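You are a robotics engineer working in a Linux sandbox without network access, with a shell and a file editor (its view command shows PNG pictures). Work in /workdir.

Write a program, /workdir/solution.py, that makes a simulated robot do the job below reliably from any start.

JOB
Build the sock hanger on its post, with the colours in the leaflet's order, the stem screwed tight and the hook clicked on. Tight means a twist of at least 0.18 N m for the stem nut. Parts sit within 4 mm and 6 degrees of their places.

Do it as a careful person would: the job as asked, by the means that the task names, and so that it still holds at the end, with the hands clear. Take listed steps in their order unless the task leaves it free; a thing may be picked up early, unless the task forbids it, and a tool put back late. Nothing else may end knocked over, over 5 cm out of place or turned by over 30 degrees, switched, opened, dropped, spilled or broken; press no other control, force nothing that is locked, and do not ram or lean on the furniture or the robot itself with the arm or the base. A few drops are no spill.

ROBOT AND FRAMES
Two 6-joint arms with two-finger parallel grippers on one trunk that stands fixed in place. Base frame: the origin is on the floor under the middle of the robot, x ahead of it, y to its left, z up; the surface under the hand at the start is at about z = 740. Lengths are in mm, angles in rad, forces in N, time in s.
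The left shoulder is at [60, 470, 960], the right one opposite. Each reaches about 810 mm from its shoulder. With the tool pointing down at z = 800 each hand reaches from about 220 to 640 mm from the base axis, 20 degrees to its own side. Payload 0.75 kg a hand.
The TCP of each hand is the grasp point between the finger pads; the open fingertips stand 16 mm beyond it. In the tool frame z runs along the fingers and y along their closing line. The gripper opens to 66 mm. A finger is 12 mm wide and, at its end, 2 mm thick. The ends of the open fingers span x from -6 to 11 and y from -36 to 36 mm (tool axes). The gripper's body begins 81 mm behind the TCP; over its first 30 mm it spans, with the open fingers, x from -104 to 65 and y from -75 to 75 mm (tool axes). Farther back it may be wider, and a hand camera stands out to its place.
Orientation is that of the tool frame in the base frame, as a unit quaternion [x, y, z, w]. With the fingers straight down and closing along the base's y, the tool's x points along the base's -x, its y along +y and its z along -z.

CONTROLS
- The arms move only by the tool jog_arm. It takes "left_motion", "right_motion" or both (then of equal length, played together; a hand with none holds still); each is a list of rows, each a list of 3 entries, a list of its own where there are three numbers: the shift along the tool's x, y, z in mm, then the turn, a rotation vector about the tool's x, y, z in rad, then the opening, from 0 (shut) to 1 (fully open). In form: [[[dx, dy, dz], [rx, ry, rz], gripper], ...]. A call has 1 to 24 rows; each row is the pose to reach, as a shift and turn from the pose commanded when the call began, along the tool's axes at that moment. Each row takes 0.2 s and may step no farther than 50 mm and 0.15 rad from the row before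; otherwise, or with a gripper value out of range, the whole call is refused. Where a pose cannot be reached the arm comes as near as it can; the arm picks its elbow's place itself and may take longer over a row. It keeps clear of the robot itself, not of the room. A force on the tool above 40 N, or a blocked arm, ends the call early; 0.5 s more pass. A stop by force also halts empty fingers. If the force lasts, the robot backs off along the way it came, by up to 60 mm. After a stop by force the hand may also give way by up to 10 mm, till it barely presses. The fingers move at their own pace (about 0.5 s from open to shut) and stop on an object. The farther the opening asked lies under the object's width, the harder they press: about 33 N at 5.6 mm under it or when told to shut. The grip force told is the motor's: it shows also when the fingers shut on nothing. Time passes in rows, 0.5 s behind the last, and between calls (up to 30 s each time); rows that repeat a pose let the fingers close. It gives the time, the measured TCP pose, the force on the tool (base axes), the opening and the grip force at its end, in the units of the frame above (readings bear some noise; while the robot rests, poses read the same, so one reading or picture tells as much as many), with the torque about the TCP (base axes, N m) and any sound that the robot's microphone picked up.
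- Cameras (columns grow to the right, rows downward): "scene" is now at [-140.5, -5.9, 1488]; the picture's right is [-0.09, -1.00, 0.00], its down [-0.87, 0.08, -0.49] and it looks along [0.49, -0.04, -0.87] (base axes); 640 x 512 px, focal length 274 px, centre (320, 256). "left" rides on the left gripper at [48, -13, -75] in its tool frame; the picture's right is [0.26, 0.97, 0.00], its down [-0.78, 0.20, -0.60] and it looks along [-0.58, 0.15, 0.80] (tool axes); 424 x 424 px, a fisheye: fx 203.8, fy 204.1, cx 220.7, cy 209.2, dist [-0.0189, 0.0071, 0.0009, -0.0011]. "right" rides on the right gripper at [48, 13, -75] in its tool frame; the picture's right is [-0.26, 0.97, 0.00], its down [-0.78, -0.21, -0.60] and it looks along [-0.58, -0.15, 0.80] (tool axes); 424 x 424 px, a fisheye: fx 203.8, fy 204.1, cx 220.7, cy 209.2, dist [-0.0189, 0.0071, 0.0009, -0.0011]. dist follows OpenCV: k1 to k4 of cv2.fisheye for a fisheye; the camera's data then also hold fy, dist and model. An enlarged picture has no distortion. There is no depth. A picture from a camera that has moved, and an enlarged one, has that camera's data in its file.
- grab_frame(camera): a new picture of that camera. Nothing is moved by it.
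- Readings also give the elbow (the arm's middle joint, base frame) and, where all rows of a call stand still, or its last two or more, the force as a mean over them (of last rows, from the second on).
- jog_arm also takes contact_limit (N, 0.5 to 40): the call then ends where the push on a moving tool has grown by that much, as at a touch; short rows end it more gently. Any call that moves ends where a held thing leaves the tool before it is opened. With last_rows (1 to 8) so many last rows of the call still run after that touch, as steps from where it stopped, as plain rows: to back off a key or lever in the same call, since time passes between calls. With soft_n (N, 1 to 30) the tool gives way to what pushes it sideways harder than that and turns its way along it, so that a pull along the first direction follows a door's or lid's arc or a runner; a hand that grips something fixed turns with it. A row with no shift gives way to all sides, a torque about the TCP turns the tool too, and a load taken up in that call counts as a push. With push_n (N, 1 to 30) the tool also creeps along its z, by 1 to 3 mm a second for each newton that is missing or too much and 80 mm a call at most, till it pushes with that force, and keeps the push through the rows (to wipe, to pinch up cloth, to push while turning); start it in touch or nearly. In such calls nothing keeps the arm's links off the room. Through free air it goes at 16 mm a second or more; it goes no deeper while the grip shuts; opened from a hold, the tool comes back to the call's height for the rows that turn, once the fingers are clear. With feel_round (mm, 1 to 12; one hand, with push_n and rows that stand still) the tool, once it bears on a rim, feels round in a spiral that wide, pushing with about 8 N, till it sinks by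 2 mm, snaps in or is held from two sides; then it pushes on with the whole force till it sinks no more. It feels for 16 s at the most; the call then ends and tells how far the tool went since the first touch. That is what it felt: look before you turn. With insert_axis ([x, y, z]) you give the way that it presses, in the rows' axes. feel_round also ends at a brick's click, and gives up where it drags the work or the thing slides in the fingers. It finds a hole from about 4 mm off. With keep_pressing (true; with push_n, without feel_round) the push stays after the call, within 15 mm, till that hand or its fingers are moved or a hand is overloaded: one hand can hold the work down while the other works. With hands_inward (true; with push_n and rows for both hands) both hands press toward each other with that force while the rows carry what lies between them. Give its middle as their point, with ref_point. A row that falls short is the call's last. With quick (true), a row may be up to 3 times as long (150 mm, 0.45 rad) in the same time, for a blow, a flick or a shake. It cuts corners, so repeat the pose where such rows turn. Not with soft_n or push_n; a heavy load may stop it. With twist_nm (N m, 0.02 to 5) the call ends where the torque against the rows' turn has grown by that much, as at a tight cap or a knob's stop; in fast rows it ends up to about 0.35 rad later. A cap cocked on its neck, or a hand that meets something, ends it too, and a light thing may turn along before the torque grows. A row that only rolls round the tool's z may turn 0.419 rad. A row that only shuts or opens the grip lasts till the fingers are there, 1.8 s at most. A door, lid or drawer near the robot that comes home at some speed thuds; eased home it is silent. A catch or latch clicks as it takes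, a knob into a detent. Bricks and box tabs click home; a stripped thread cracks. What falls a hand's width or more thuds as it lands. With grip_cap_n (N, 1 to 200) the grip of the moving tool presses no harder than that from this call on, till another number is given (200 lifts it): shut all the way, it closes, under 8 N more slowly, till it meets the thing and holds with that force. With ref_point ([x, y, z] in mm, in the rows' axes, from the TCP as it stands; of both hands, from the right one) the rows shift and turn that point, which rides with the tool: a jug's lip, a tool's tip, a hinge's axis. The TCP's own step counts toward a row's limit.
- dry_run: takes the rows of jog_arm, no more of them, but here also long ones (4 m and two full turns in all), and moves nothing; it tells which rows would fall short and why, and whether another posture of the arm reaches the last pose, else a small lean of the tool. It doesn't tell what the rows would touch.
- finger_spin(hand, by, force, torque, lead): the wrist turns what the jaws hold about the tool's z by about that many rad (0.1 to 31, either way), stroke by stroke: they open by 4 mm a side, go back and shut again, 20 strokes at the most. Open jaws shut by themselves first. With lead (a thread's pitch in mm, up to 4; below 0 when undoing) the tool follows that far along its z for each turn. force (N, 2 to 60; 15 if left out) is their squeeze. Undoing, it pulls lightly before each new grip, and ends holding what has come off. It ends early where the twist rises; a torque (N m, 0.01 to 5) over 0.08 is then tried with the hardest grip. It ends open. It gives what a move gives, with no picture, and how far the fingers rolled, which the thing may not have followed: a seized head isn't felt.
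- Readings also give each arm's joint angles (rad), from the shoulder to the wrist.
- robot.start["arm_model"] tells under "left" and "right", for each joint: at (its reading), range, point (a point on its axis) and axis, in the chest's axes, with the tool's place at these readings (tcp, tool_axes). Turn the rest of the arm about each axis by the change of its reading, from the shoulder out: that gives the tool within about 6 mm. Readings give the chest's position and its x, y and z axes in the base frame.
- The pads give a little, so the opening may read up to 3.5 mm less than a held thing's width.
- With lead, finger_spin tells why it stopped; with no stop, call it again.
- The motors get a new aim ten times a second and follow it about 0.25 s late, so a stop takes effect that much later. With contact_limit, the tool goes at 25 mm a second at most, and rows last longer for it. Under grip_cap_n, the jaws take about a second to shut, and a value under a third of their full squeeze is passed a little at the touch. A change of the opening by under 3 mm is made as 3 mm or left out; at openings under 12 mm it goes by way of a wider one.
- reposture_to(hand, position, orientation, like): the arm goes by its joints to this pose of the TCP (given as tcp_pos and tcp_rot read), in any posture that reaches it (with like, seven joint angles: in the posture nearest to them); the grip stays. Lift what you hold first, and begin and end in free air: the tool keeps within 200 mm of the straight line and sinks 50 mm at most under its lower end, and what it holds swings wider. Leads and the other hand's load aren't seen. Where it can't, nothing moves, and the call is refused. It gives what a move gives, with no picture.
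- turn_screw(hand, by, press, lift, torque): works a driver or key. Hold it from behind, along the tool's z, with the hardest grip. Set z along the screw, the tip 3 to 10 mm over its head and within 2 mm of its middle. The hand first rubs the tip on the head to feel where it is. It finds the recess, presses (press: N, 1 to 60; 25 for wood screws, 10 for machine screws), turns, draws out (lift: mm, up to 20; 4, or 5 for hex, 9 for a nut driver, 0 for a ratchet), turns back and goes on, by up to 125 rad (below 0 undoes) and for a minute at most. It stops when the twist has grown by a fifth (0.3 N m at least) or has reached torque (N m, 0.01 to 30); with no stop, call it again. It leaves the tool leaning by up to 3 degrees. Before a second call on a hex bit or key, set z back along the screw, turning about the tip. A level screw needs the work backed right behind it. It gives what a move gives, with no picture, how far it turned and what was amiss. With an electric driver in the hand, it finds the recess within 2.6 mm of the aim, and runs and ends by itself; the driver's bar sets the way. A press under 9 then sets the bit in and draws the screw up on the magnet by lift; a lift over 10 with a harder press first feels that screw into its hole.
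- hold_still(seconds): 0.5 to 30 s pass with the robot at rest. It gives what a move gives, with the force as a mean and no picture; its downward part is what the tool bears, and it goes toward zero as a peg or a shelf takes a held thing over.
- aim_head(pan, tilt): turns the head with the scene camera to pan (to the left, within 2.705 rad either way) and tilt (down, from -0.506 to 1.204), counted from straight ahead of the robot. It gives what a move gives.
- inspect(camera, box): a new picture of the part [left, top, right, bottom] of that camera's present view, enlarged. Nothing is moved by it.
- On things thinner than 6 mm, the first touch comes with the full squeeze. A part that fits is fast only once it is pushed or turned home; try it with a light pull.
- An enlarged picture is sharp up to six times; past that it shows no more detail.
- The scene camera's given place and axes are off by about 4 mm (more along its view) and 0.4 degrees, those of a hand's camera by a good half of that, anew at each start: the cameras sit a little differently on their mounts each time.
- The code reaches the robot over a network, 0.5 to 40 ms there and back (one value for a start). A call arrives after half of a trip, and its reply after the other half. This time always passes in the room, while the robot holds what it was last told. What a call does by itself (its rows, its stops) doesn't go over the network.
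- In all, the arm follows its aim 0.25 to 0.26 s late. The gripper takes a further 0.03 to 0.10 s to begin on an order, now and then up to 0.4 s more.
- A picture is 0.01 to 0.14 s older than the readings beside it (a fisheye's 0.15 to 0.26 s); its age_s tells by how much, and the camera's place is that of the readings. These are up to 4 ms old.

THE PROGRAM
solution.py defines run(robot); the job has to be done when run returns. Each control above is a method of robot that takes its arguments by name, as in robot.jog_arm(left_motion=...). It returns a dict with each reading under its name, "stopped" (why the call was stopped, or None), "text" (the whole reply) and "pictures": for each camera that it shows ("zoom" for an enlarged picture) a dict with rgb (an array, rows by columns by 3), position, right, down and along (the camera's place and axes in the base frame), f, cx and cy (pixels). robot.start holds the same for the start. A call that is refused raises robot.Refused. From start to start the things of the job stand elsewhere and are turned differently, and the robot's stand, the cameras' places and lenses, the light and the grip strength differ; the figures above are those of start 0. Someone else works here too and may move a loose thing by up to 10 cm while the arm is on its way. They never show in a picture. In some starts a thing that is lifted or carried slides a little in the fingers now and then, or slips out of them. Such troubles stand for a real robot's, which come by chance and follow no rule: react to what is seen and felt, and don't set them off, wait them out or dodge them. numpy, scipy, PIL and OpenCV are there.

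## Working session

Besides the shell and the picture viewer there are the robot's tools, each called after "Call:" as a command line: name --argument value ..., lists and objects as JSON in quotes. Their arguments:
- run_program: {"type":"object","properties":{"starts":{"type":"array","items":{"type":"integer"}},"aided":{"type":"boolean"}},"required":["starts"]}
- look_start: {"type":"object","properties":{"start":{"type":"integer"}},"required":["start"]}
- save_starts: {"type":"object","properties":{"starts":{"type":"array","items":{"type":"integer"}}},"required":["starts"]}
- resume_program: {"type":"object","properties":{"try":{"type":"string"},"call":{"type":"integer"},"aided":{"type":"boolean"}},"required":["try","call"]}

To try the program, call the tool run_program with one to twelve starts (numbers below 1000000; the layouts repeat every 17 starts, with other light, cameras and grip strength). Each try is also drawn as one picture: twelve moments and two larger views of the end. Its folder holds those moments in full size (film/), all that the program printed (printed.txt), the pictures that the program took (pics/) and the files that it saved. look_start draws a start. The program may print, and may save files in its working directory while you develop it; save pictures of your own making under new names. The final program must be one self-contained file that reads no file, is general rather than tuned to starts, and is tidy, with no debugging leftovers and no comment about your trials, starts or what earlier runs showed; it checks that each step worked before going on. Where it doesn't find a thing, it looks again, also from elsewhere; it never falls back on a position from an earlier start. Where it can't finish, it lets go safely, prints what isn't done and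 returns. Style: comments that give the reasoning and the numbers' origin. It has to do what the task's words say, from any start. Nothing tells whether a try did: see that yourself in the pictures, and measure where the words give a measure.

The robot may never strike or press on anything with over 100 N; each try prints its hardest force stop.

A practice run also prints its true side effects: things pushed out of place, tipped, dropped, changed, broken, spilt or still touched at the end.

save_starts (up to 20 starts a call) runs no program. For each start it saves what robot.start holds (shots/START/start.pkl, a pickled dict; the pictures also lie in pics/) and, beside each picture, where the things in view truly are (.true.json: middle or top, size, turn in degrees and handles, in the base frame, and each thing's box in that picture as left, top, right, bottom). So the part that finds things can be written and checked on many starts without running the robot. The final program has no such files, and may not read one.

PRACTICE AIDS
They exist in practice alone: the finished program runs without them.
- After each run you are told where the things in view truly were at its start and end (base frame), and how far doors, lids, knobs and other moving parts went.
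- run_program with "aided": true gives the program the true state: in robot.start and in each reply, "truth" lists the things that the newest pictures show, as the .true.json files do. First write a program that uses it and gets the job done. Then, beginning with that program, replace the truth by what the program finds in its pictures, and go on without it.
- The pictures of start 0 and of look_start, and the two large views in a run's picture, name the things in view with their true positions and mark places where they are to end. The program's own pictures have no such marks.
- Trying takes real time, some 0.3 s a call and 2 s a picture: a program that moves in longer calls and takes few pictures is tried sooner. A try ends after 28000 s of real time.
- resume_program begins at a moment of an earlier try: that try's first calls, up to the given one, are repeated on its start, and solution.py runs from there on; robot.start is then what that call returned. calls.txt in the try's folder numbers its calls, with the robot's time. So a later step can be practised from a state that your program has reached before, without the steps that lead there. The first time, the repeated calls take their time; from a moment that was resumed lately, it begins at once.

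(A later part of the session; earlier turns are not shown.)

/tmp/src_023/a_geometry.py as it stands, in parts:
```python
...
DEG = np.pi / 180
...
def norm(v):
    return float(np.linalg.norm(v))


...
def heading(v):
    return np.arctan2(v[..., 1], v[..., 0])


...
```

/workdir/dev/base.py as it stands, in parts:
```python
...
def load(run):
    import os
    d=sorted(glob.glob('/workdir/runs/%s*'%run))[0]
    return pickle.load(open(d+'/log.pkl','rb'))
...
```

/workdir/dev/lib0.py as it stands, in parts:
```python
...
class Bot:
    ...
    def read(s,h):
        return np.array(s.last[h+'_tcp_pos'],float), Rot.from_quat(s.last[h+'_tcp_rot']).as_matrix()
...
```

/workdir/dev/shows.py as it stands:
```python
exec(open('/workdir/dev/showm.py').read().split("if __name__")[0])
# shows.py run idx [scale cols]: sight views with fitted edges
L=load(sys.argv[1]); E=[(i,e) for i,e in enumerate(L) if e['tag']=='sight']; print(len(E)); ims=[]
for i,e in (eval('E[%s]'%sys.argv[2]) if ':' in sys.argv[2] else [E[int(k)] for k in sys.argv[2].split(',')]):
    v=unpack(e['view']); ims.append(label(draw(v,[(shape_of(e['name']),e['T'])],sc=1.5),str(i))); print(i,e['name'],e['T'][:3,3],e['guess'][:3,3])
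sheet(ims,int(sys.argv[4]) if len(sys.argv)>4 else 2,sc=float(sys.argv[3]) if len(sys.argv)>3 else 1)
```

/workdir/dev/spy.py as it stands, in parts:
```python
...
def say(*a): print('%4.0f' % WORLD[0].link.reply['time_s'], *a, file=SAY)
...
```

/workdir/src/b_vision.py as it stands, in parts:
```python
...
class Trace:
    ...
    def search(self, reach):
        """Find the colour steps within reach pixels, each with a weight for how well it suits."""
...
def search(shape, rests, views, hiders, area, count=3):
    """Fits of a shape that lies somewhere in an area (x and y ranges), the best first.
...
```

View /workdir/pics/m.png

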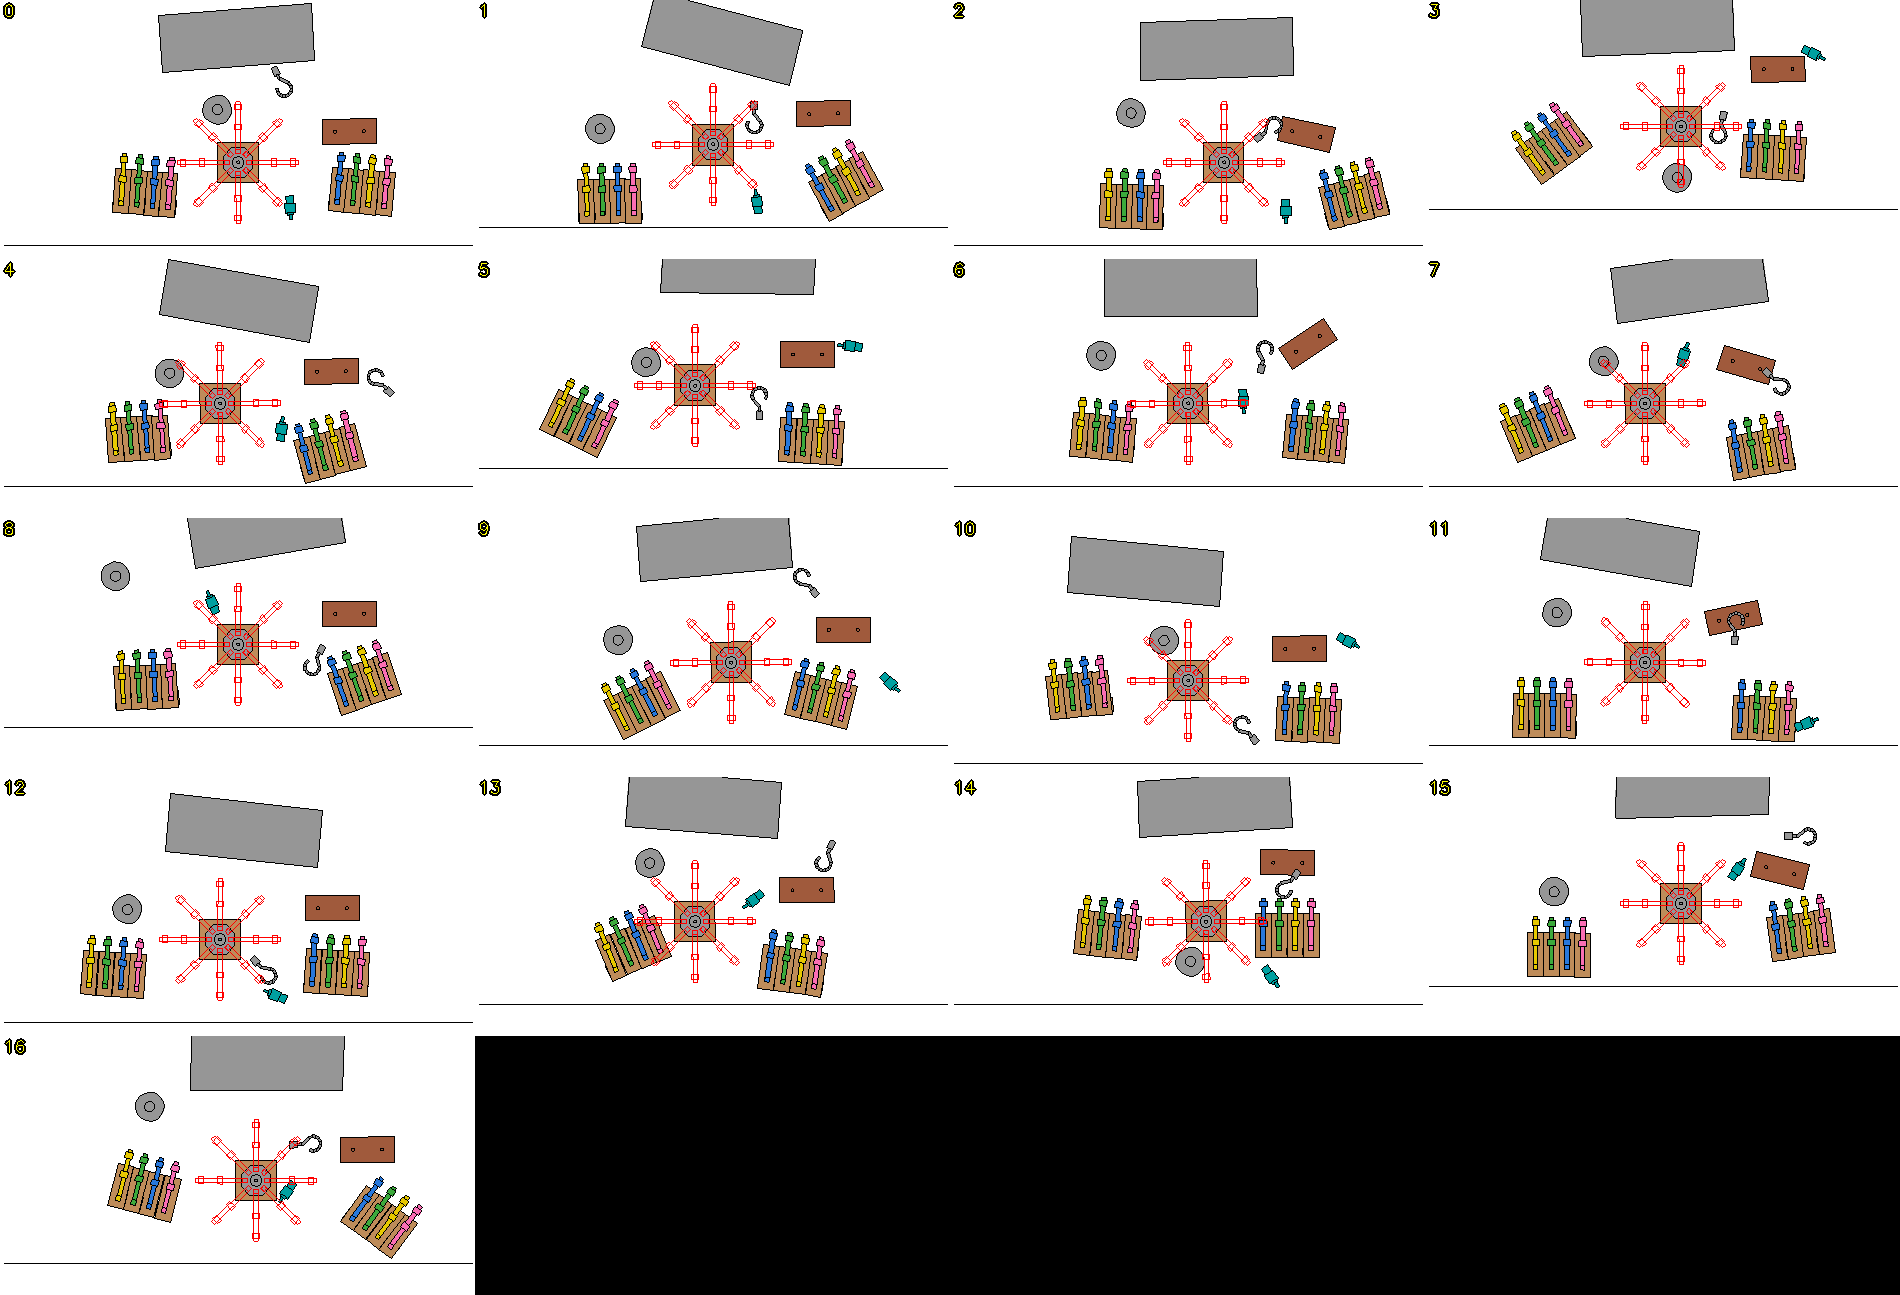

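```bash
cd /workdir; python3 dev/showm.py 024_start204 -8: 0.62 4; cp pics/m.png pics/m1.png;  python3 dev/shows.py 024_start204 -2: 0.8 2; python3 - <<'E'
exec(open('/workdir/dev/base.py').read())
L=load('024_start219'); S=[e for e in L if e['tag']=='snap'][0]; print(S['more'], [ (r[0],heading(r[1][:3,0])/DEG) for r in S['things'] if r[0] in('hub','leaflet')])
E
ls runs/024_start219/pics | sed -n 7,20p
```

```text
116
40
169 hook [ 511.54 -553.82  748.66] [ 510.02 -544.29  750.26]
170 hook [ 511.54 -553.82  748.66] [ 510.02 -544.29  750.26]
{'colours': [('blue', 1.5707963267948966), ('green', 2.356194490192345), ('yellow', 0.0), ('pink', 0.7853981633974483)]} [('hub', np.float64(-1.0473601596008766)), ('leaflet', np.float64(-1.38856901413593))]
006_zoom.json
006_zoom.png
007_zoom.json
007_zoom.png
008_zoom.json
008_zoom.png
009_scene.json
009_scene.png
010_zoom.json
010_zoom.png
011_zoom.json
011_zoom.png
014_zoom.json
014_zoom.png
```

View /workdir/pics/m1.png

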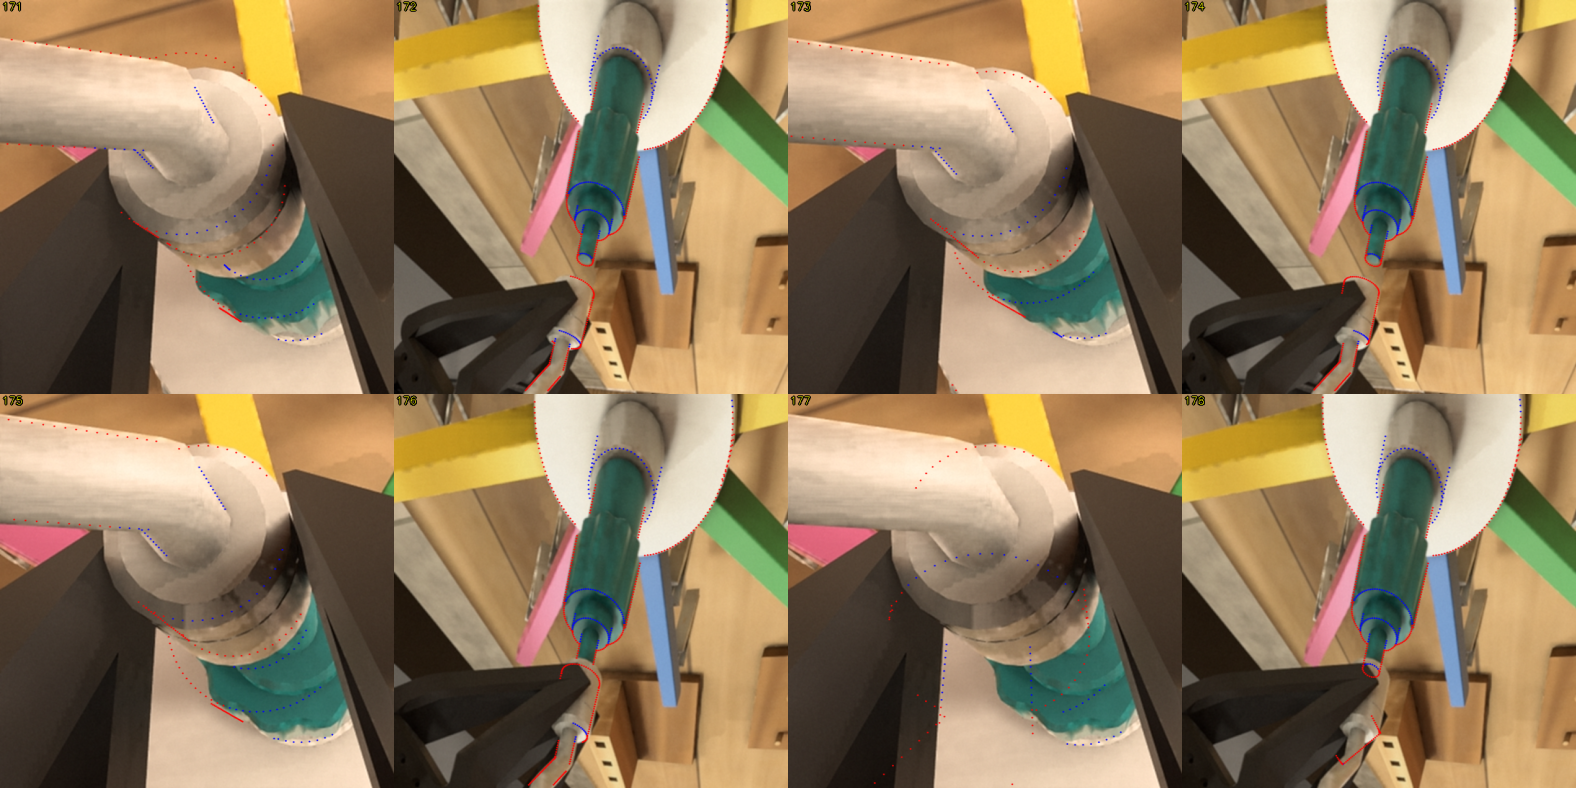

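View /workdir/pics/m.png

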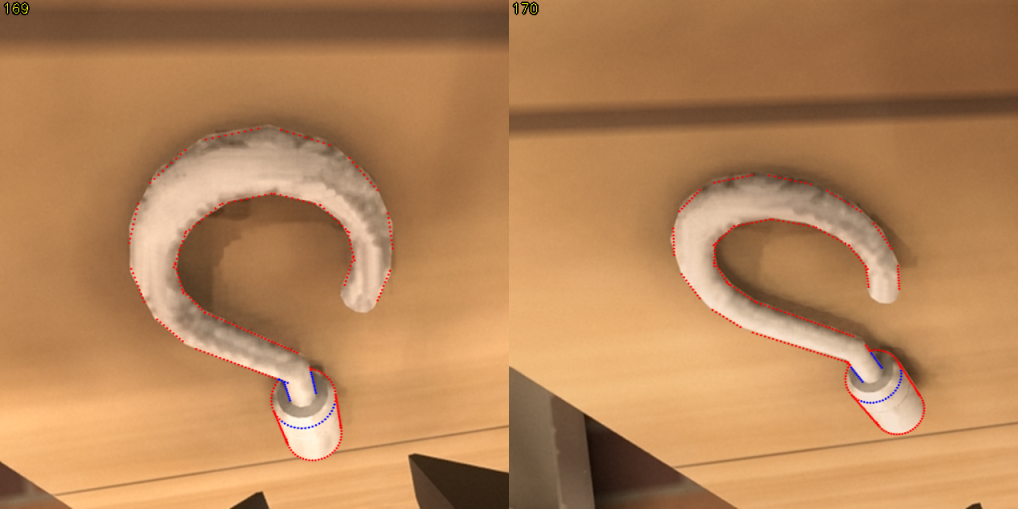

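```bash
cd /workdir; cat runs/024_start219/printed.txt; grep -n "" runs/024_start219/say.txt | cut -c1-240 | tail -58 | head -46
```

```text
Trying again, since the fingers missed the stem nut.
The stem nut is down, and tightened with 0.56 N m.
The sock hanger is built.
137: 729 sight stem nut 2 0.73 [2.34 0.45 1.35] mm [ 0.31 -0.82 -0.53] deg
138: 735 close right width 25.8 [ 0.28 -0.54 -0.06] mm [0.04 0.15 0.25] deg
139: 737 way 0 [0.08 0.08 0.08 0.08 0.08 0.09 0.15 0.19 0.21 0.43 0.51 0.7  0.79]
140: 748 watch 270 15
141: 754 measure [0.73 0.71 0.61 0.69] [180 107 192 187] tool [0.57 0.68 0.58] mm [ 0.71 -1.38  1.05] deg part [-1.02  0.12  2.26] mm [ 0.08  0.19 -0.  ] deg
142: 759 measure [0.78 0.69 0.59 0.69] [180 106 185 175] tool [-0.91 -0.07  0.73] mm [ 0.02  0.14 -1.13] deg part [ 0.64  0.24 -0.06] mm [-0.07 -0.47 -0.04] deg
143: 764   deep [-0.04  0.04  8.29] mm [ 0.17  0.08 -0.14] deg
144: 765 measure [0.77 0.66 0.59 0.7 ] [182 110 177 149] tool [ 0.34 -0.28 -0.07] mm [ 0.21 -0.03 -0.19] deg part [-0.56 -0.06 -0.26] mm [0.07 0.2  0.02] deg
145: 772 measure [0.79 0.71 0.53 0.72] [152 153 171 149] tool [ 0.31 -0.52  0.3 ] mm [0.13 1.46 1.68] deg part [ 0.21 -0.3   0.06] mm [ 0.57 -0.18 -0.41] deg
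146: 787 stroke right 17 lean 31 left 8.0
147: 798   frictions [ 0.04  0.06  0.08  0.07  0.06  0.05  0.03 -0.02  0.01  0.03  0.03  0.07  0.1   0.13  0.1   0.1 ]
148: 808   twists 7.5 [0.06] 26.5 [-0.49  0.45 -3.99]
149: 819   twists 7.1 [0.03] 25.9 [-1.23  0.88 -7.83]
150: 830   twists 6.7 [0.06] 26.0 [-1.44  0.98 -5.88]
151: 841   twists 6.2 [0.05] 26.5 [2.46 1.12 7.87]
152: 853   twists 5.8 [0.06] 26.0 [1.05 0.61 0.07]
153: 864   twists 5.3 [0.06] 26.0 [-6.1   7.37 -2.21]
154: 871 TROUBLE the fingers missed the stem nut 
155: 886 measure [0.   0.   0.21 0.64] [ 0  0  5 65] tool [1.83 1.98 1.09] mm [ 0.79 -0.74 -0.87] deg part [0. 0. 0.] mm [0. 0. 0.] deg
156: 893 stroke right 17 lean 31 left 0.0
157: 904   frictions [0.13 0.09 0.1  0.06 0.07 0.06 0.02 0.01 0.04 0.03 0.03 0.09 0.07 0.12 0.12 0.15]
158: 922   twists -0.4 [-0.05  0.04  0.02  0.05  0.06  0.02  0.05  0.04  0.03  0.08  0.06 -0.01  0.07  0.02  0.01  0.03] 26.2 [-1.84  2.23 -2.74]
159: 941   twists -0.9 [-0.03  0.04  0.03  0.03  0.05 -0.02  0.05  0.   -0.03  0.05  0.05  0.    0.08 -0.01  0.07  0.05] 26.5 [-0.28  0.72 -2.19]
160: 960   twists -1.3 [ 0.    0.09  0.07  0.04  0.03  0.02  0.08  0.02  0.    0.08  0.07  0.03  0.07  0.    0.03 -0.03] 26.2 [-0.75  0.92 -0.73]
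161: 980   twists -1.8 [-0.01  0.04  0.08  0.08  0.02  0.03  0.04  0.   -0.04  0.02  0.06  0.    0.04  0.02  0.05  0.01] 25.9 [-1.34  0.15 -6.27]
162: 999   twists -2.2 [-0.01  0.04  0.01  0.12  0.05  0.04  0.05  0.    0.01  0.02  0.04  0.03  0.1  -0.04  0.01  0.01] 26.2 [-2.09  0.96 -2.67]
163:1018   twists -2.7 [ 0.02  0.07  0.    0.06  0.04  0.    0.04  0.01  0.03  0.06  0.02  0.01  0.09  0.04  0.05 -0.04] 26.5 [-1.1   0.99 -2.43]
164:1037   twists -3.1 [-0.06  0.06  0.04  0.08  0.04  0.02  0.08  0.03 -0.02  0.08  0.07  0.02  0.06  0.    0.09  0.  ] 26.0 [-0.63  0.6  -1.04]
165:1056   twists -3.6 [-0.02  0.06  0.03  0.07  0.06  0.01  0.06 -0.02  0.03  0.03  0.1   0.04  0.05  0.04  0.05  0.03] 25.9 [-0.41  0.06 -3.28]
166:1075   twists -4.0 [ 0.    0.09  0.05  0.09  0.07  0.01  0.04  0.03 -0.02  0.03  0.08  0.03  0.08  0.    0.02 -0.01] 26.2 [-1.94  0.94 -3.88]
167:1094   twists -4.4 [-0.02  0.06  0.03  0.07  0.03  0.    0.04  0.03 -0.02  0.05  0.1   0.01  0.03  0.05  0.08  0.01] 26.5 [-1.26  0.64 -7.14]
168:1113   twists -4.9 [ 0.    0.05  0.04  0.07  0.05  0.04  0.07  0.01  0.01  0.06  0.06  0.06  0.1  -0.04  0.    0.  ] 26.0 [-0.76 -0.28 -2.51]
169:1125   twists -5.3 [0.01 0.06 0.09 0.14 0.21 0.39 0.56] 25.9 [-0.12 -2.5  -1.9 ]
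170:1128 watch 285 25
171:1134 measure [0.7  0.62 0.6  0.68] [102 160 166 137] tool [ 0.42 -2.06  1.42] mm [ 1.94 -0.65 -0.83] deg part [ 1.13 -0.73  0.81] mm [ 0.92  0.47 -1.11] deg
172:1134   seated stem nut True [ 1.15 -0.7   0.82] mm [ 0.91  0.48 -1.12] deg
173:1134 plan hook right [1,87/+80o] 6.9 [ 684.08 -546.7 ]
174:1144 sight hook 2 0.76 [-3.33 -4.45  2.83] mm [-1.4   0.61 -1.67] deg
175:1151 close right width 6.2 [-2.33 -1.69  0.53] mm [ 0.26 -0.42 -0.  ] deg
176:1168 plan hook right [0,12/-0t] 0.6 
177:1174 sight hook 2 0.79 [-0.28  2.76  2.23] mm [0.57 0.19 1.37] deg
178:1179 close right width 16.9 [-0.27 -0.46  0.28] mm [ 0.15 -0.1   0.01] deg
179:1181 way 9 [0.22 0.22 0.22 0.22 0.23 0.23 0.23 0.3  0.4  0.42 0.78 0.83 1.06]
180:1193 watch 270 25
181:1198 measure [0.45 0.49 0.58 0.7 ] [ 99 145  67 297] tool [ 1.29 -0.06  1.27] mm [ 0.23 -1.   -1.01] deg part [-1.9  -0.9   2.77] mm [-1.44 -0.46  0.49] deg
182:1198 slid 0.46 119 [ 1.46  0.44 -6.86] mm [-0.76 -0.54 -2.18] deg
```

View /workdir/runs/024_start219/film.png

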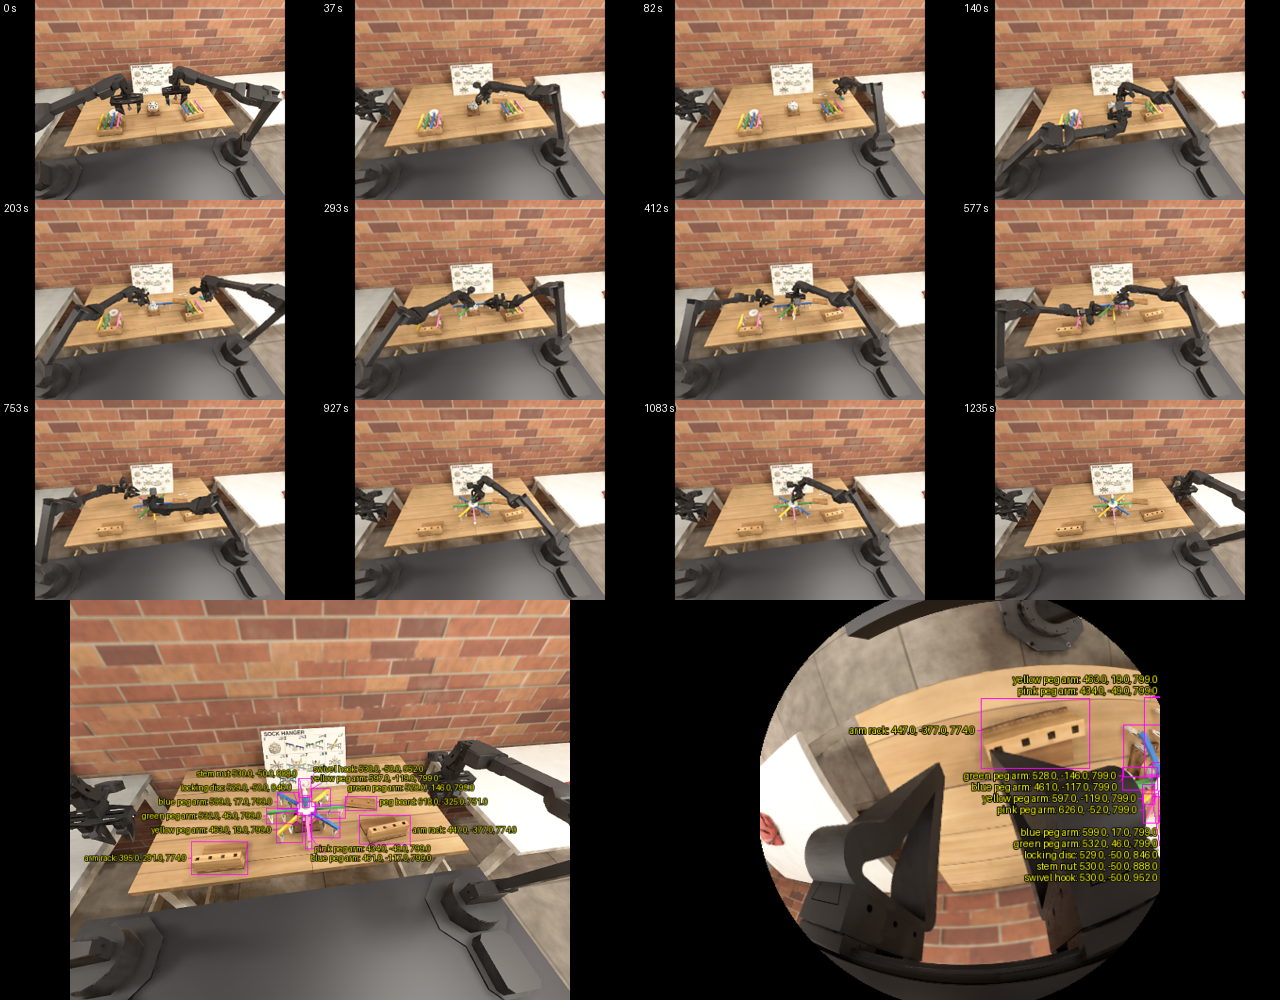

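```bash
cd /workdir; python3 - <<'E'
import glob,re
import numpy as np
for f in sorted(glob.glob('runs/02[0-4]*/say.txt')):
    tw=[]
    for l in open(f):
        m=re.search(r'sight (.*?) (\d) (\d\.\d\d) \[(.*?)\] mm \[(.*?)\]',l)
        if m:
            d=np.array(m[4].split(),float); a=np.array(m[5].split(),float)
            if float(m[3])<0.55 or np.linalg.norm(d)>9 or np.linalg.norm(a)>6: print(f[5:-8],l.rstrip())
        if 'HEARD' in l and 'snap' not in l: print(f[5:-8],l.rstrip()[:200])
        m=re.search(r'twists .*\] [\d.]+ \[(.*?)\]',l)
        if m: tw.append(np.array(m[1].split(),float))
        if ' stroke ' in l: st=l.rstrip()
    if tw: tw=np.array(tw); print('      ',f[5:-8],st,'z',tw[:,2].round(0),'xy max',np.linalg.norm(tw[:,:2],axis=1).max().round(1))
E
```

```text
023_start104   64 sight hook 2 0.77 [-1.1  -0.21  1.08] mm [-8.7   9.46  1.49] deg
023_start104 1051 sight hook 2 0.75 [-2.46  2.56 -0.27] mm [-12.47 -10.74  -1.52] deg
023_start104 1095 HEARD None stopped in row 2 (right hand): it sank and bears again, or is held from two sides; the commanded pose is now the measured one
       023_start104  809 stroke right 32 lean 20 left 6.8 z [-3. -3. -5. -4. -5. -3. -3. -2. -5.] xy max 2.1
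023_start105  125 sight blue peg arm 2 0.53 [3.69 1.54 3.26] mm [-0.58 -1.23  0.58] deg
       023_start105 1222 stroke right 17 lean 35 left 7.9 z [-2. -2. -2. -2. -2. -2. -5. -2. -2. -2. -1. -2. -3. -5. -2. -4. -1.] xy max 1.7
023_start111  601 sight pink peg arm 1 0.74 [-6.55 -1.67  6.16] mm [-0.89  0.38 -0.3 ] deg
       023_start111  878 stroke right 21 lean 30 left 8.3 z [-3. -1. -1. -1. -2. -2. -5. -1. -1. -2. -2. -5. -2. -2.] xy max 2.1
024_start204  790 sight disc 2 0.03 [16.36 -3.49 -1.11] mm [ -0.03 -11.04   0.03] deg
024_start204 1147 sight hook 2 0.58 [ 1.51 -9.53 -1.59] mm [ 0.29 -1.14 -6.8 ] deg
       024_start204  912 stroke left 20 lean 30 left 8.3 z [-3. -1. -6. -3. -4.  4. -1. -4. -1. -1. -1. -2. -1. -2. -5.] xy max 2.7
       024_start205  826 stroke left 16 lean 30 left 7.3 z [-1.  0. -0. -1. -0. -0. -1. -0. -0. -1. -0. -1. -1. -0. -0. -1. -0. -1.
 -1.] xy max 2.7
024_start208  381 sight yellow peg arm 2 0.51 [-0.61 -0.06  0.05] mm [-0.   -0.75 -0.02] deg
       024_start209  853 stroke left 17 lean 35 left 8.9 z [-1. -2. -2. -2. -5. -2. -2. -2.  0. -1. -2. -4. -5. -2. -5. -3.  0. -1.] xy max 2.9
       024_start212  777 stroke left 13 lean 40 left 6.9 z [-4.  0.  0.  2.  2. -4. -5.  0.  2.  0. -5. -4.  2. -4.  0. -1.  1.  1.
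  1. -5. -1. -5. -3.] xy max 2.0
024_start214  336 sight green peg arm 2 0.65 [  0.1  -16.47   2.26] mm [1.18 1.09 1.66] deg
024_start214  519 sight yellow peg arm 2 0.79 [  3.94 -21.85   0.34] mm [0.67 0.21 2.71] deg
024_start214  860 sight stem nut 2 0.39 [ 2.51  1.64 -1.57] mm [-1.8   0.92 -0.41] deg
       024_start214  944 stroke left 21 lean 30 left 7.4 z [-2. -2. -2. -1. -3. -0. -2. -2.  2. -2. -1.  1. -1. -1.] xy max 2.0
024_start215 1062 sight hook 2 0.80 [-0.39 -0.65  2.2 ] mm [ 4.17 -7.54 -1.48] deg
       024_start215  842 stroke left 20 lean 25 left 8.3 z [-2. -0. -2. -2.  0. -6. -1. -2. -3. -3. -2. -2. -2. -2. -1.] xy max 1.9
024_start216  355 sight green peg arm 2 0.78 [  0.07  -3.33 -18.32] mm [-4.15  6.78  0.21] deg
024_start216  517 sight yellow peg arm 2 0.53 [-0.04  0.01 -2.46] mm [ 0.1  -0.94  0.2 ] deg
       024_start216  822 stroke left 27 lean 21 left 8.4 z [-2. -2. -1. -3. -1. -2. -2.  0. -2. -2. -0.] xy max 2.2
024_start217   90 sight blue peg arm 2 0.70 [-13.54  -3.93  -5.8 ] mm [10.04 -2.49 -0.75] deg
       024_start218  742 stroke right 21 lean 20 left 8.2 z [-5. -0.  2. -6. -5. -0. -1. -3. -3.  1. -3. -8. -3. -3.] xy max 1.9
       024_start219  893 stroke right 17 lean 31 left 0.0 z [-4. -8. -6.  8.  0. -2. -3. -2. -1. -6. -3. -2. -1. -3. -4. -7. -3. -2.] xy max 9.6
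```

```bash
cd /workdir; grep -n -i "disc" runs/024_start204/say.txt | cut -c1-200; echo; grep -n -B6 -A8 " 355 sight" runs/024_start216/say.txt | cut -c1-220; echo; grep -n -B2 -A5 " 860 sight" runs/024_start214/say.txt | cut -c1-200;  grep -n -A12 " 2[0-9][0-9] TROUBLE\| 1[0-9][0-9] TROUBLE" runs/024_start214/say.txt | cut -c1-220 | head -30; python3 - <<'E'
exec(open('/workdir/dev/base.py').read())
L=load('024_start204'); print([(k,e['name'],e['T'][:3,3]) for k,e in enumerate([e for e in L if e['tag']=='sight']) if e['name']=='disc'])
L=load('024_start216'); print([(k,e['name'],e['T'][:3,3]) for k,e in enumerate([e for e in L if e['tag']=='sight']) if 'green' in e['name']])
L=load('024_start214'); print([(k,e['name'],e['T'][:3,3]) for k,e in enumerate([e for e in L if e['tag']=='sight']) if 'nut' in e['name']])
E
```

```text
13:  56 plan disc left [0,13/+20t] 2.5 [592.06 316.92]
14:  64 sight disc 2 0.72 [-2.99 -2.5   1.4 ] mm [-0.26 -1.2  -0.  ] deg
140: 766 plan disc left [0,13/+10o] 0.4 
141: 776 sight disc 2 0.80 [ 1.28  0.79 -2.1 ] mm [-0.03 -1.73  0.  ] deg
143: 786 plan disc left [0,13/+10o] 0.5 
144: 790 sight disc 2 0.03 [16.36 -3.49 -1.11] mm [ -0.03 -11.04   0.03] deg
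145: 801 plan disc left [0,13/+25o] 0.5 
146: 809 sight disc 2 0.79 [-2.75 -3.26 -1.31] mm [-0.18 -0.65  0.  ] deg
155: 850   seated disc True [-0.06 -0.05  0.37] mm [  0.35  -0.09 -48.09] deg

58- 324 measure [0.76 0.78 0.79 0.75] [105  94 302 249] tool [ 0.13  0.2  -0.8 ] mm [ 0.19  0.31 -0.01] deg part [ 0.41 -0.11 -0.49] mm [ 1.57  0.52 -0.17] deg
59- 324   seated green peg arm True [0.48 0.08 0.79] mm [ 0.76  1.47 -0.18] deg
60- 324 plan green peg arm right [130,7/-30t] 3.4 
61- 333 sight green peg arm 2 0.77 [ 0.24  0.8  -5.78] mm [ 0.24 -2.49 -0.32] deg
62- 338 close right width 11.0 [-0.18  0.36 -0.19] mm [-0.29 -0.08  0.13] deg
63- 340 pass left [3,9/-10o] 0.9
64: 355 sight green peg arm 2 0.78 [  0.07  -3.33 -18.32] mm [-4.15  6.78  0.21] deg
65- 362 close left width 11.3 [ 0.82  0.36 -3.25] mm [0.34 0.12 0.11] deg
66- 365 way 0 [0.92 0.92 1.12 1.16 1.19 1.19 1.39 1.44 1.72 1.72]
67- 368 watch 45 15
68- 374 measure [0.65 0.79 0.73 0.75] [ 88 111  97 234] tool [ 1.05  0.8  -0.12] mm [-1.59  0.74 -0.25] deg part [-0.12  1.03  3.77] mm [-0.2   0.03 -0.41] deg
69- 381 measure [0.66 0.77 0.65 0.73] [ 91 116  99 226] tool [ 0.17  0.01 -0.32] mm [-0.85  0.5  -0.38] deg part [0.18 0.38 0.29] mm [-0.08 -0.4  -0.01] deg
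70- 392   deep [-2.03  0.28 21.84] mm [ 0.23  0.91 -0.23] deg
71- 393 measure [0.72 0.77 0.69 0.74] [ 91 100  75 210] tool [-1.46  0.12  0.62] mm [ 2.2  -1.28  0.24] deg part [ 0.03 -0.28 -0.15] mm [-0.06  0.26  0.22] deg
72- 396 way 4 [0.92 0.92 1.12 1.16 1.19 1.19 1.39 1.43 1.72 1.72]

163- 853   seated disc True [0.62 0.04 0.04] mm [  0.64  -0.23 -87.2 ] deg
164- 853 plan stem nut right [3,32/+70t] 0.3 
165: 860 sight stem nut 2 0.39 [ 2.51  1.64 -1.57] mm [-1.8   0.92 -0.41] deg
166- 870 plan stem nut right [3,32/+60t] 0.3 
167- 877 sight stem nut 2 0.75 [1.56 3.07 1.79] mm [ 2.87 -1.66  1.28] deg
168- 884 close right width 25.9 [ 0.51  1.77 -1.39] mm [-0.42  0.07 -0.18] deg
169- 886 way 0 [0.09 0.09 0.1  0.1  0.1  0.1  0.1  0.1  0.12 0.24 0.29 0.5  0.78]
170- 892 watch 255 15
48: 236 TROUBLE the cameras do not find the blue peg arm over its seat 
49- 249 way 4 [0.81 1.01 1.01 1.08 1.28 1.28 1.61]
50- 250 watch 0 15
51- 260 measure [0.77 0.79 0.8  0.65] [185 145 377 322] tool [-1.08  0.93 -0.21] mm [0.19 1.   0.36] deg part [ 1.01  3.28 -0.41] mm [ 0.99 -0.84  0.28] deg
52- 267 measure [0.76 0.8  0.8  0.64] [155 147 349 277] tool [-0.44  0.    0.22] mm [ 0.55 -0.3   0.07] deg part [ 0.17 -0.21 -0.03] mm [-0.49 -0.06 -0.03] deg
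53- 278   deep [-1.19 -0.83 21.93] mm [-0.4   0.63  0.64] deg
54- 279 measure [0.7  0.8  0.8  0.64] [ 65 146 327 256] tool [-0.13  1.14 -0.41] mm [-0.24  0.07 -0.41] deg part [-0.04 -0.03  0.1 ] mm [ 0.43  0.89 -0.02] deg
55- 283 way 8 [0.81 1.01 1.01 1.08 1.28 1.28 1.61]
56- 285 watch 0 15
57- 288 measure [0.71 0.78 0.8  0.66] [ 75 162 334 280] tool [-1.1   1.64 -1.17] mm [0.66 1.   0.14] deg part [-0.56  0.24  0.33] mm [ 0.1  -0.35 -0.28] deg
58- 294 measure [0.74 0.76 0.8  0.65] [ 74 162 323 270] tool [-0.22  0.25  0.2 ] mm [-0.03  0.08  0.05] deg part [ 0.59 -0.14 -0.37] mm [0.21 0.72 0.87] deg
59- 306   deep [ 1.06 -0.5   8.95] mm [-0.03  0.09  0.06] deg
60- 307 measure [0.73 0.79 0.8  0.64] [ 41 118 323 242] tool [-0.16 -0.63  0.45] mm [-0.18 -0.29  0.61] deg part [-0.57  0.28 -0.23] mm [-0.28 -0.39 -0.71] deg
[(0, 'disc', array([577.45,  57.53, 741.18])), (1, 'disc', array([577.45,  57.53, 741.18])), (30, 'disc', array([593.34, 317.72, 738.52])), (31, 'disc', array([593.34, 317.72, 738.52])), (32, 'disc', array([609.7 , 314.22, 737.41])), (33, 'disc', array([609.7 , 314.22, 737.41])), (34, 'disc', array([649.3 , 313.02, 738.38])), (35, 'disc', array([649.3 , 313.02, 738.38]))]
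[(10, 'green peg arm', array([285.62, 370.98, 815.48])), (11, 'green peg arm', array([285.62, 370.98, 815.48])), (12, 'green peg arm', array([ 295.87, -243.71,  805.16])), (13, 'green peg arm', array([ 295.87, -243.71,  805.16])), (14, 'green peg arm', array([335.07,  29.57, 961.88])), (15, 'green peg arm', array([335.07,  29.57, 961.88]))]
[(34, 'stem nut', array([ 551.2 , -414.23,  751.78])), (35, 'stem nut', array([ 551.2 , -414.23,  751.78])), (36, 'stem nut', array([ 465.51, -452.87,  753.85])), (37, 'stem nut', array([ 465.51, -452.87,  753.85]))]
```

```bash
cd /workdir; sed -n 140,147p runs/024_start204/say.txt | cut -c1-200; python3 dev/shows.py 024_start204 30,32,34 0.5 3; cp pics/m.png /tmp/a.png; python3 dev/shows.py 024_start214 34,35,36 0.5 3; cp pics/m.png /tmp/b.png;  python3 dev/shows.py 024_start216 12,14,15 0.5 3; python3 -c "
import cv2,numpy as np
cv2.imwrite('/workdir/pics/m.png',np.vstack([cv2.imread(f) for f in ('/tmp/a.png','/tmp/b.png','/workdir/pics/m.png')]))"; sed -n 36,48p runs/024_start214/say.txt | cut -c1-220
```

```text
 766 plan disc left [0,13/+10o] 0.4 
 776 sight disc 2 0.80 [ 1.28  0.79 -2.1 ] mm [-0.03 -1.73  0.  ] deg
 783 close left width 0.0 [ 0.27 -0.17 -0.92] mm [ 0.06  0.13 -0.11] deg
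 786 plan disc left [0,13/+10o] 0.5 
 790 sight disc 2 0.03 [16.36 -3.49 -1.11] mm [ -0.03 -11.04   0.03] deg
 801 plan disc left [0,13/+25o] 0.5 
 809 sight disc 2 0.79 [-2.75 -3.26 -1.31] mm [-0.18 -0.65  0.  ] deg
 814 close left width 26.7 [ 0.08  0.25 -0.22] mm [-0.26  0.21  0.05] deg
40
139 disc [593.34 317.72 738.52] [592.06 316.92 740.62]
141 disc [609.7  314.22 737.41] [593.34 317.72 738.52]
143 disc [649.3  313.02 738.38] [652.05 316.28 739.7 ]
40
165 stem nut [ 551.2  -414.23  751.78] [ 548.69 -415.86  753.36]
166 stem nut [ 551.2  -414.23  751.78] [ 548.69 -415.86  753.36]
167 stem nut [ 465.51 -452.87  753.85] [ 463.95 -455.94  752.06]
38
58 green peg arm [ 295.87 -243.71  805.16] [ 295.63 -244.51  810.94]
60 green peg arm [335.07  29.57 961.88] [335.   32.9 980.2]
61 green peg arm [335.07  29.57 961.88] [335.   32.9 980.2]
 216 watch 0 15
 225 measure [0.77 0.55 0.8  0.  ] [164  10 378   0] tool [-1.26  0.75 -0.5 ] mm [-0.14  1.23  0.49] deg part [1.06 3.76 0.01] mm [ 0.89 -0.59  0.38] deg
 225 slid 0.59 12 [0.5  1.42 0.56] mm [0.64 0.51 0.84] deg
 225 measure [0.78 0.55 0.8  0.  ] [109  10 378   0] tool [-1.26  0.75 -0.53] mm [-0.18  1.24  0.5 ] deg part [0.84 4.62 1.29] mm [ 2.07 -0.52  0.47] deg
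 225 watch 30 15
 231 measure [0.76 0.   0.8  0.  ] [163   0 378   0] tool [-1.27  0.7  -0.58] mm [-0.22  1.22  0.49] deg part [ 0.98  3.55 -0.3 ] mm [ 1.01 -0.47  0.41] deg
 231 slid 0.00 0 [-6.49  0.    1.18] mm [  0. -36.  -0.] deg
 231 measure [0.67 0.   0.8  0.  ] [ 70   0 375   0] tool [-1.28  0.7  -0.58] mm [-0.22  1.22  0.5 ] deg part [ -1.47 -10.8   -0.43] mm [-9.23  2.67 -4.52] deg
 231 watch 120 15
 236 measure [0.76 0.   0.8  0.  ] [173   0 378   0] tool [-1.22  0.72 -0.51] mm [-0.2   1.18  0.51] deg part [ 0.99  3.34 -0.36] mm [ 0.96 -0.56  0.38] deg
 236 slid 0.00 0 [-6.49  0.    1.18] mm [  0. -36.   0.] deg
 236 measure [0.67 0.   0.8  0.  ] [ 69   0 375   0] tool [-1.22  0.72 -0.51] mm [-0.2   1.18  0.51] deg part [ -1.62 -11.01  -0.26] mm [-9.34  2.71 -4.59] deg
 236 TROUBLE the cameras do not find the blue peg arm over its seat 
```

View /workdir/pics/m.png

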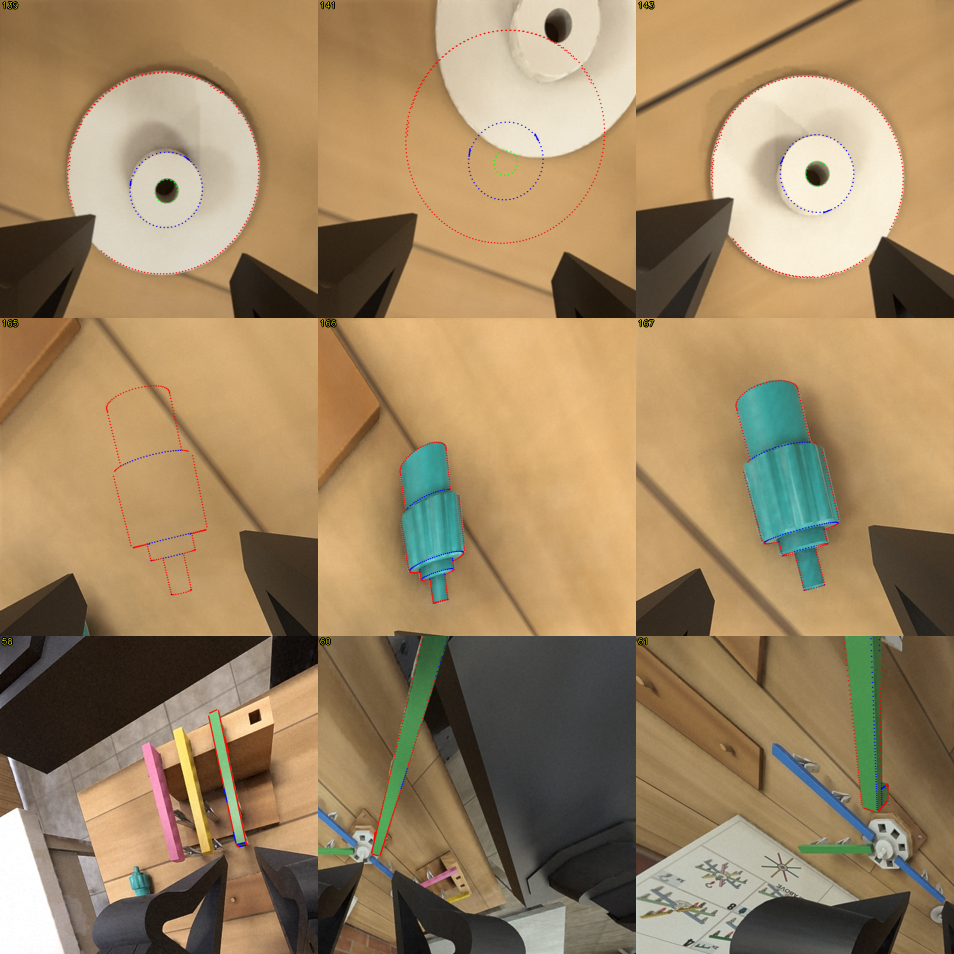

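```bash
cd /workdir; sed -n 13,36p runs/024_start214/say.txt | cut -c1-200; python3 - <<'E'
exec(open('/workdir/dev/base.py').read())
L=load('024_start214'); E=[(i,e) for i,e in enumerate(L) if e['tag']=='measure']
for k,(i,e) in enumerate(E[:30]):
    if e['k']==1: print(k,i,e['name'],e['mate'][:3,3],e['mate'][:3,2],e['view']['joints'])
E
```

```text
  58 plan disc left [0,13/+7t] 2.5 [586.41 465.29]
  67 sight disc 2 0.77 [ 0.82 -0.92  2.87] mm [ 0.17 -0.83 -0.01] deg
  73 close left width 26.2 [ 0.39 -0.72 -0.05] mm [ 0.11 -0.07 -0.42] deg
  84 plan hook right [0,12/-149o] 2.2 [ 404.45 -572.4 ]
  97 sight hook 2 0.79 [-0.23 -2.45  0.72] mm [-0.4  -1.32  1.27] deg
 104 close right width 16.9 [-0.17 -0.68  0.04] mm [-0.06 -0.03  0.04] deg
 121 plan blue peg arm right [3,9/-5t] 1.5 
 128 sight blue peg arm 2 0.80 [-0.99 -0.14  2.35] mm [ 1.62  0.45 -0.23] deg
 134 close right width 10.9 [ 0.48 -1.35  1.  ] mm [0.05 0.03 0.08] deg
 136 way 0 [0.81 1.01 1.01 1.08 1.28 1.28 1.61]
 140 watch 0 25
 152 measure [0.75 0.77 0.81 0.75] [ 86 111 420 378] tool [-1.37 -0.82 -0.85] mm [-0.49  0.19  0.11] deg part [ 1.33 -3.36 -1.31] mm [-0.67 -0.03 -0.67] deg
 159 measure [0.66 0.78 0.8  0.74] [ 82 106 391 325] tool [-0.08  0.05 -0.05] mm [ 1.18  0.08 -0.04] deg part [-0.06  0.21 -0.12] mm [-1.47  0.21 -0.43] deg
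 165 measure [0.71 0.79 0.8  0.74] [ 91 107 396 333] tool [ 0.09 -0.04 -0.38] mm [ 0.17  0.28 -0.01] deg part [-0.09  0.34  0.53] mm [0.25 0.28 0.52] deg
 168 measure [0.74 0.78 0.8  0.74] [ 93 113 395 342] tool [0.09 0.09 0.04] mm [ 0.05 -0.14 -0.05] deg part [ 0.15 -0.18 -0.43] mm [-0.42 -0.26 -0.17] deg
 180   deep [ 0.17 -0.46  8.9 ] mm [ 0.11 -0.06 -0.15] deg
 181 measure [0.74 0.78 0.8  0.74] [ 76  92 366 317] tool [0.87 0.21 0.13] mm [0.03 0.01 1.25] deg part [-0.17 -0.27 -0.32] mm [-0.31  0.95 -0.57] deg
 190 measure [0.75 0.79 0.79 0.74] [ 66 106 389 309] tool [-0.79 -0.42  0.15] mm [-0.66 -0.36 -0.65] deg part [ 0.36 -0.28  0.5 ] mm [ 0.92 -1.65 -0.76] deg
 190   seated blue peg arm True [0.28 0.35 0.51] mm [ 1.66  0.91 -0.74] deg
 190 plan blue peg arm left [3,9/-5t] 1.5 
 201 sight blue peg arm 2 0.79 [-2.3  -0.17  2.85] mm [-0.1  -0.07  0.35] deg
 206 close left width 10.8 [-0.14 -0.68  0.18] mm [ 0.16 -0.08  0.14] deg
 208 way 4 [0.81 1.01 1.01 1.08 1.28 1.28 1.61]
 216 watch 0 15
1 20 blue peg arm [273.85  14.19 915.49] [ 0.9   0.   -0.43] [ 1.52  0.59  1.61 -1.29  1.23 -2.47]
3 22 blue peg arm [272.12  13.64 917.39] [ 0.89  0.   -0.45] [ 1.52  0.59  1.61 -1.29  1.23 -2.47]
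5 24 blue peg arm [271.94  14.18 917.74] [ 0.89 -0.   -0.45] [ 1.52  0.59  1.62 -1.29  1.23 -2.47]
7 26 blue peg arm [272.07  14.17 917.69] [ 0.89 -0.   -0.45] [ 1.52  0.59  1.62 -1.29  1.23 -2.47]
9 28 blue peg arm [271.93  14.21 917.63] [ 0.89  0.   -0.45] [ 1.52  0.59  1.62 -1.29  1.23 -2.47]
11 30 blue peg arm [271.48  10.15 917.82] [ 0.89  0.02 -0.45] [ 1.52  0.59  1.62 -1.29  1.23 -2.47]
13 35 blue peg arm [ 271.02   21.66 1105.41] [ 0.96  0.01 -0.27] [ 1.51  0.49  1.2  -1.26  1.51  1.64]
15 37 blue peg arm [ 271.02   21.66 1105.41] [ 0.96  0.01 -0.27] [ 1.51  0.49  1.2  -1.26  1.51  1.64]
17 39 blue peg arm [ 270.87   20.78 1258.88] [ 0.96  0.   -0.28] [ 1.51  0.71  0.26 -1.27  1.71  0.96]
19 41 blue peg arm [ 270.87   20.78 1258.88] [ 0.96  0.   -0.28] [ 1.51  0.71  0.26 -1.27  1.71  0.96]
21 43 blue peg arm [ 277.3    21.95 1249.07] [ 0.95 -0.01 -0.3 ] [ 1.49  0.72  0.28 -1.24  1.71  1.  ]
23 45 blue peg arm [ 277.3    21.95 1249.07] [ 0.95 -0.01 -0.3 ] [ 1.49  0.72  0.28 -1.24  1.71  1.  ]
25 48 blue peg arm [236.49  34.76 973.42] [ 0.95 -0.01 -0.3 ] [ 1.57  0.68  1.31 -1.24  1.5   2.07]
27 50 blue peg arm [235.28  33.32 975.86] [ 0.95 -0.01 -0.31] [ 1.57  0.68  1.31 -1.24  1.5   2.07]
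29 52 blue peg arm [235.24  33.78 976.65] [ 0.95 -0.01 -0.31] [ 1.57  0.68  1.31 -1.24  1.5   2.06]
```

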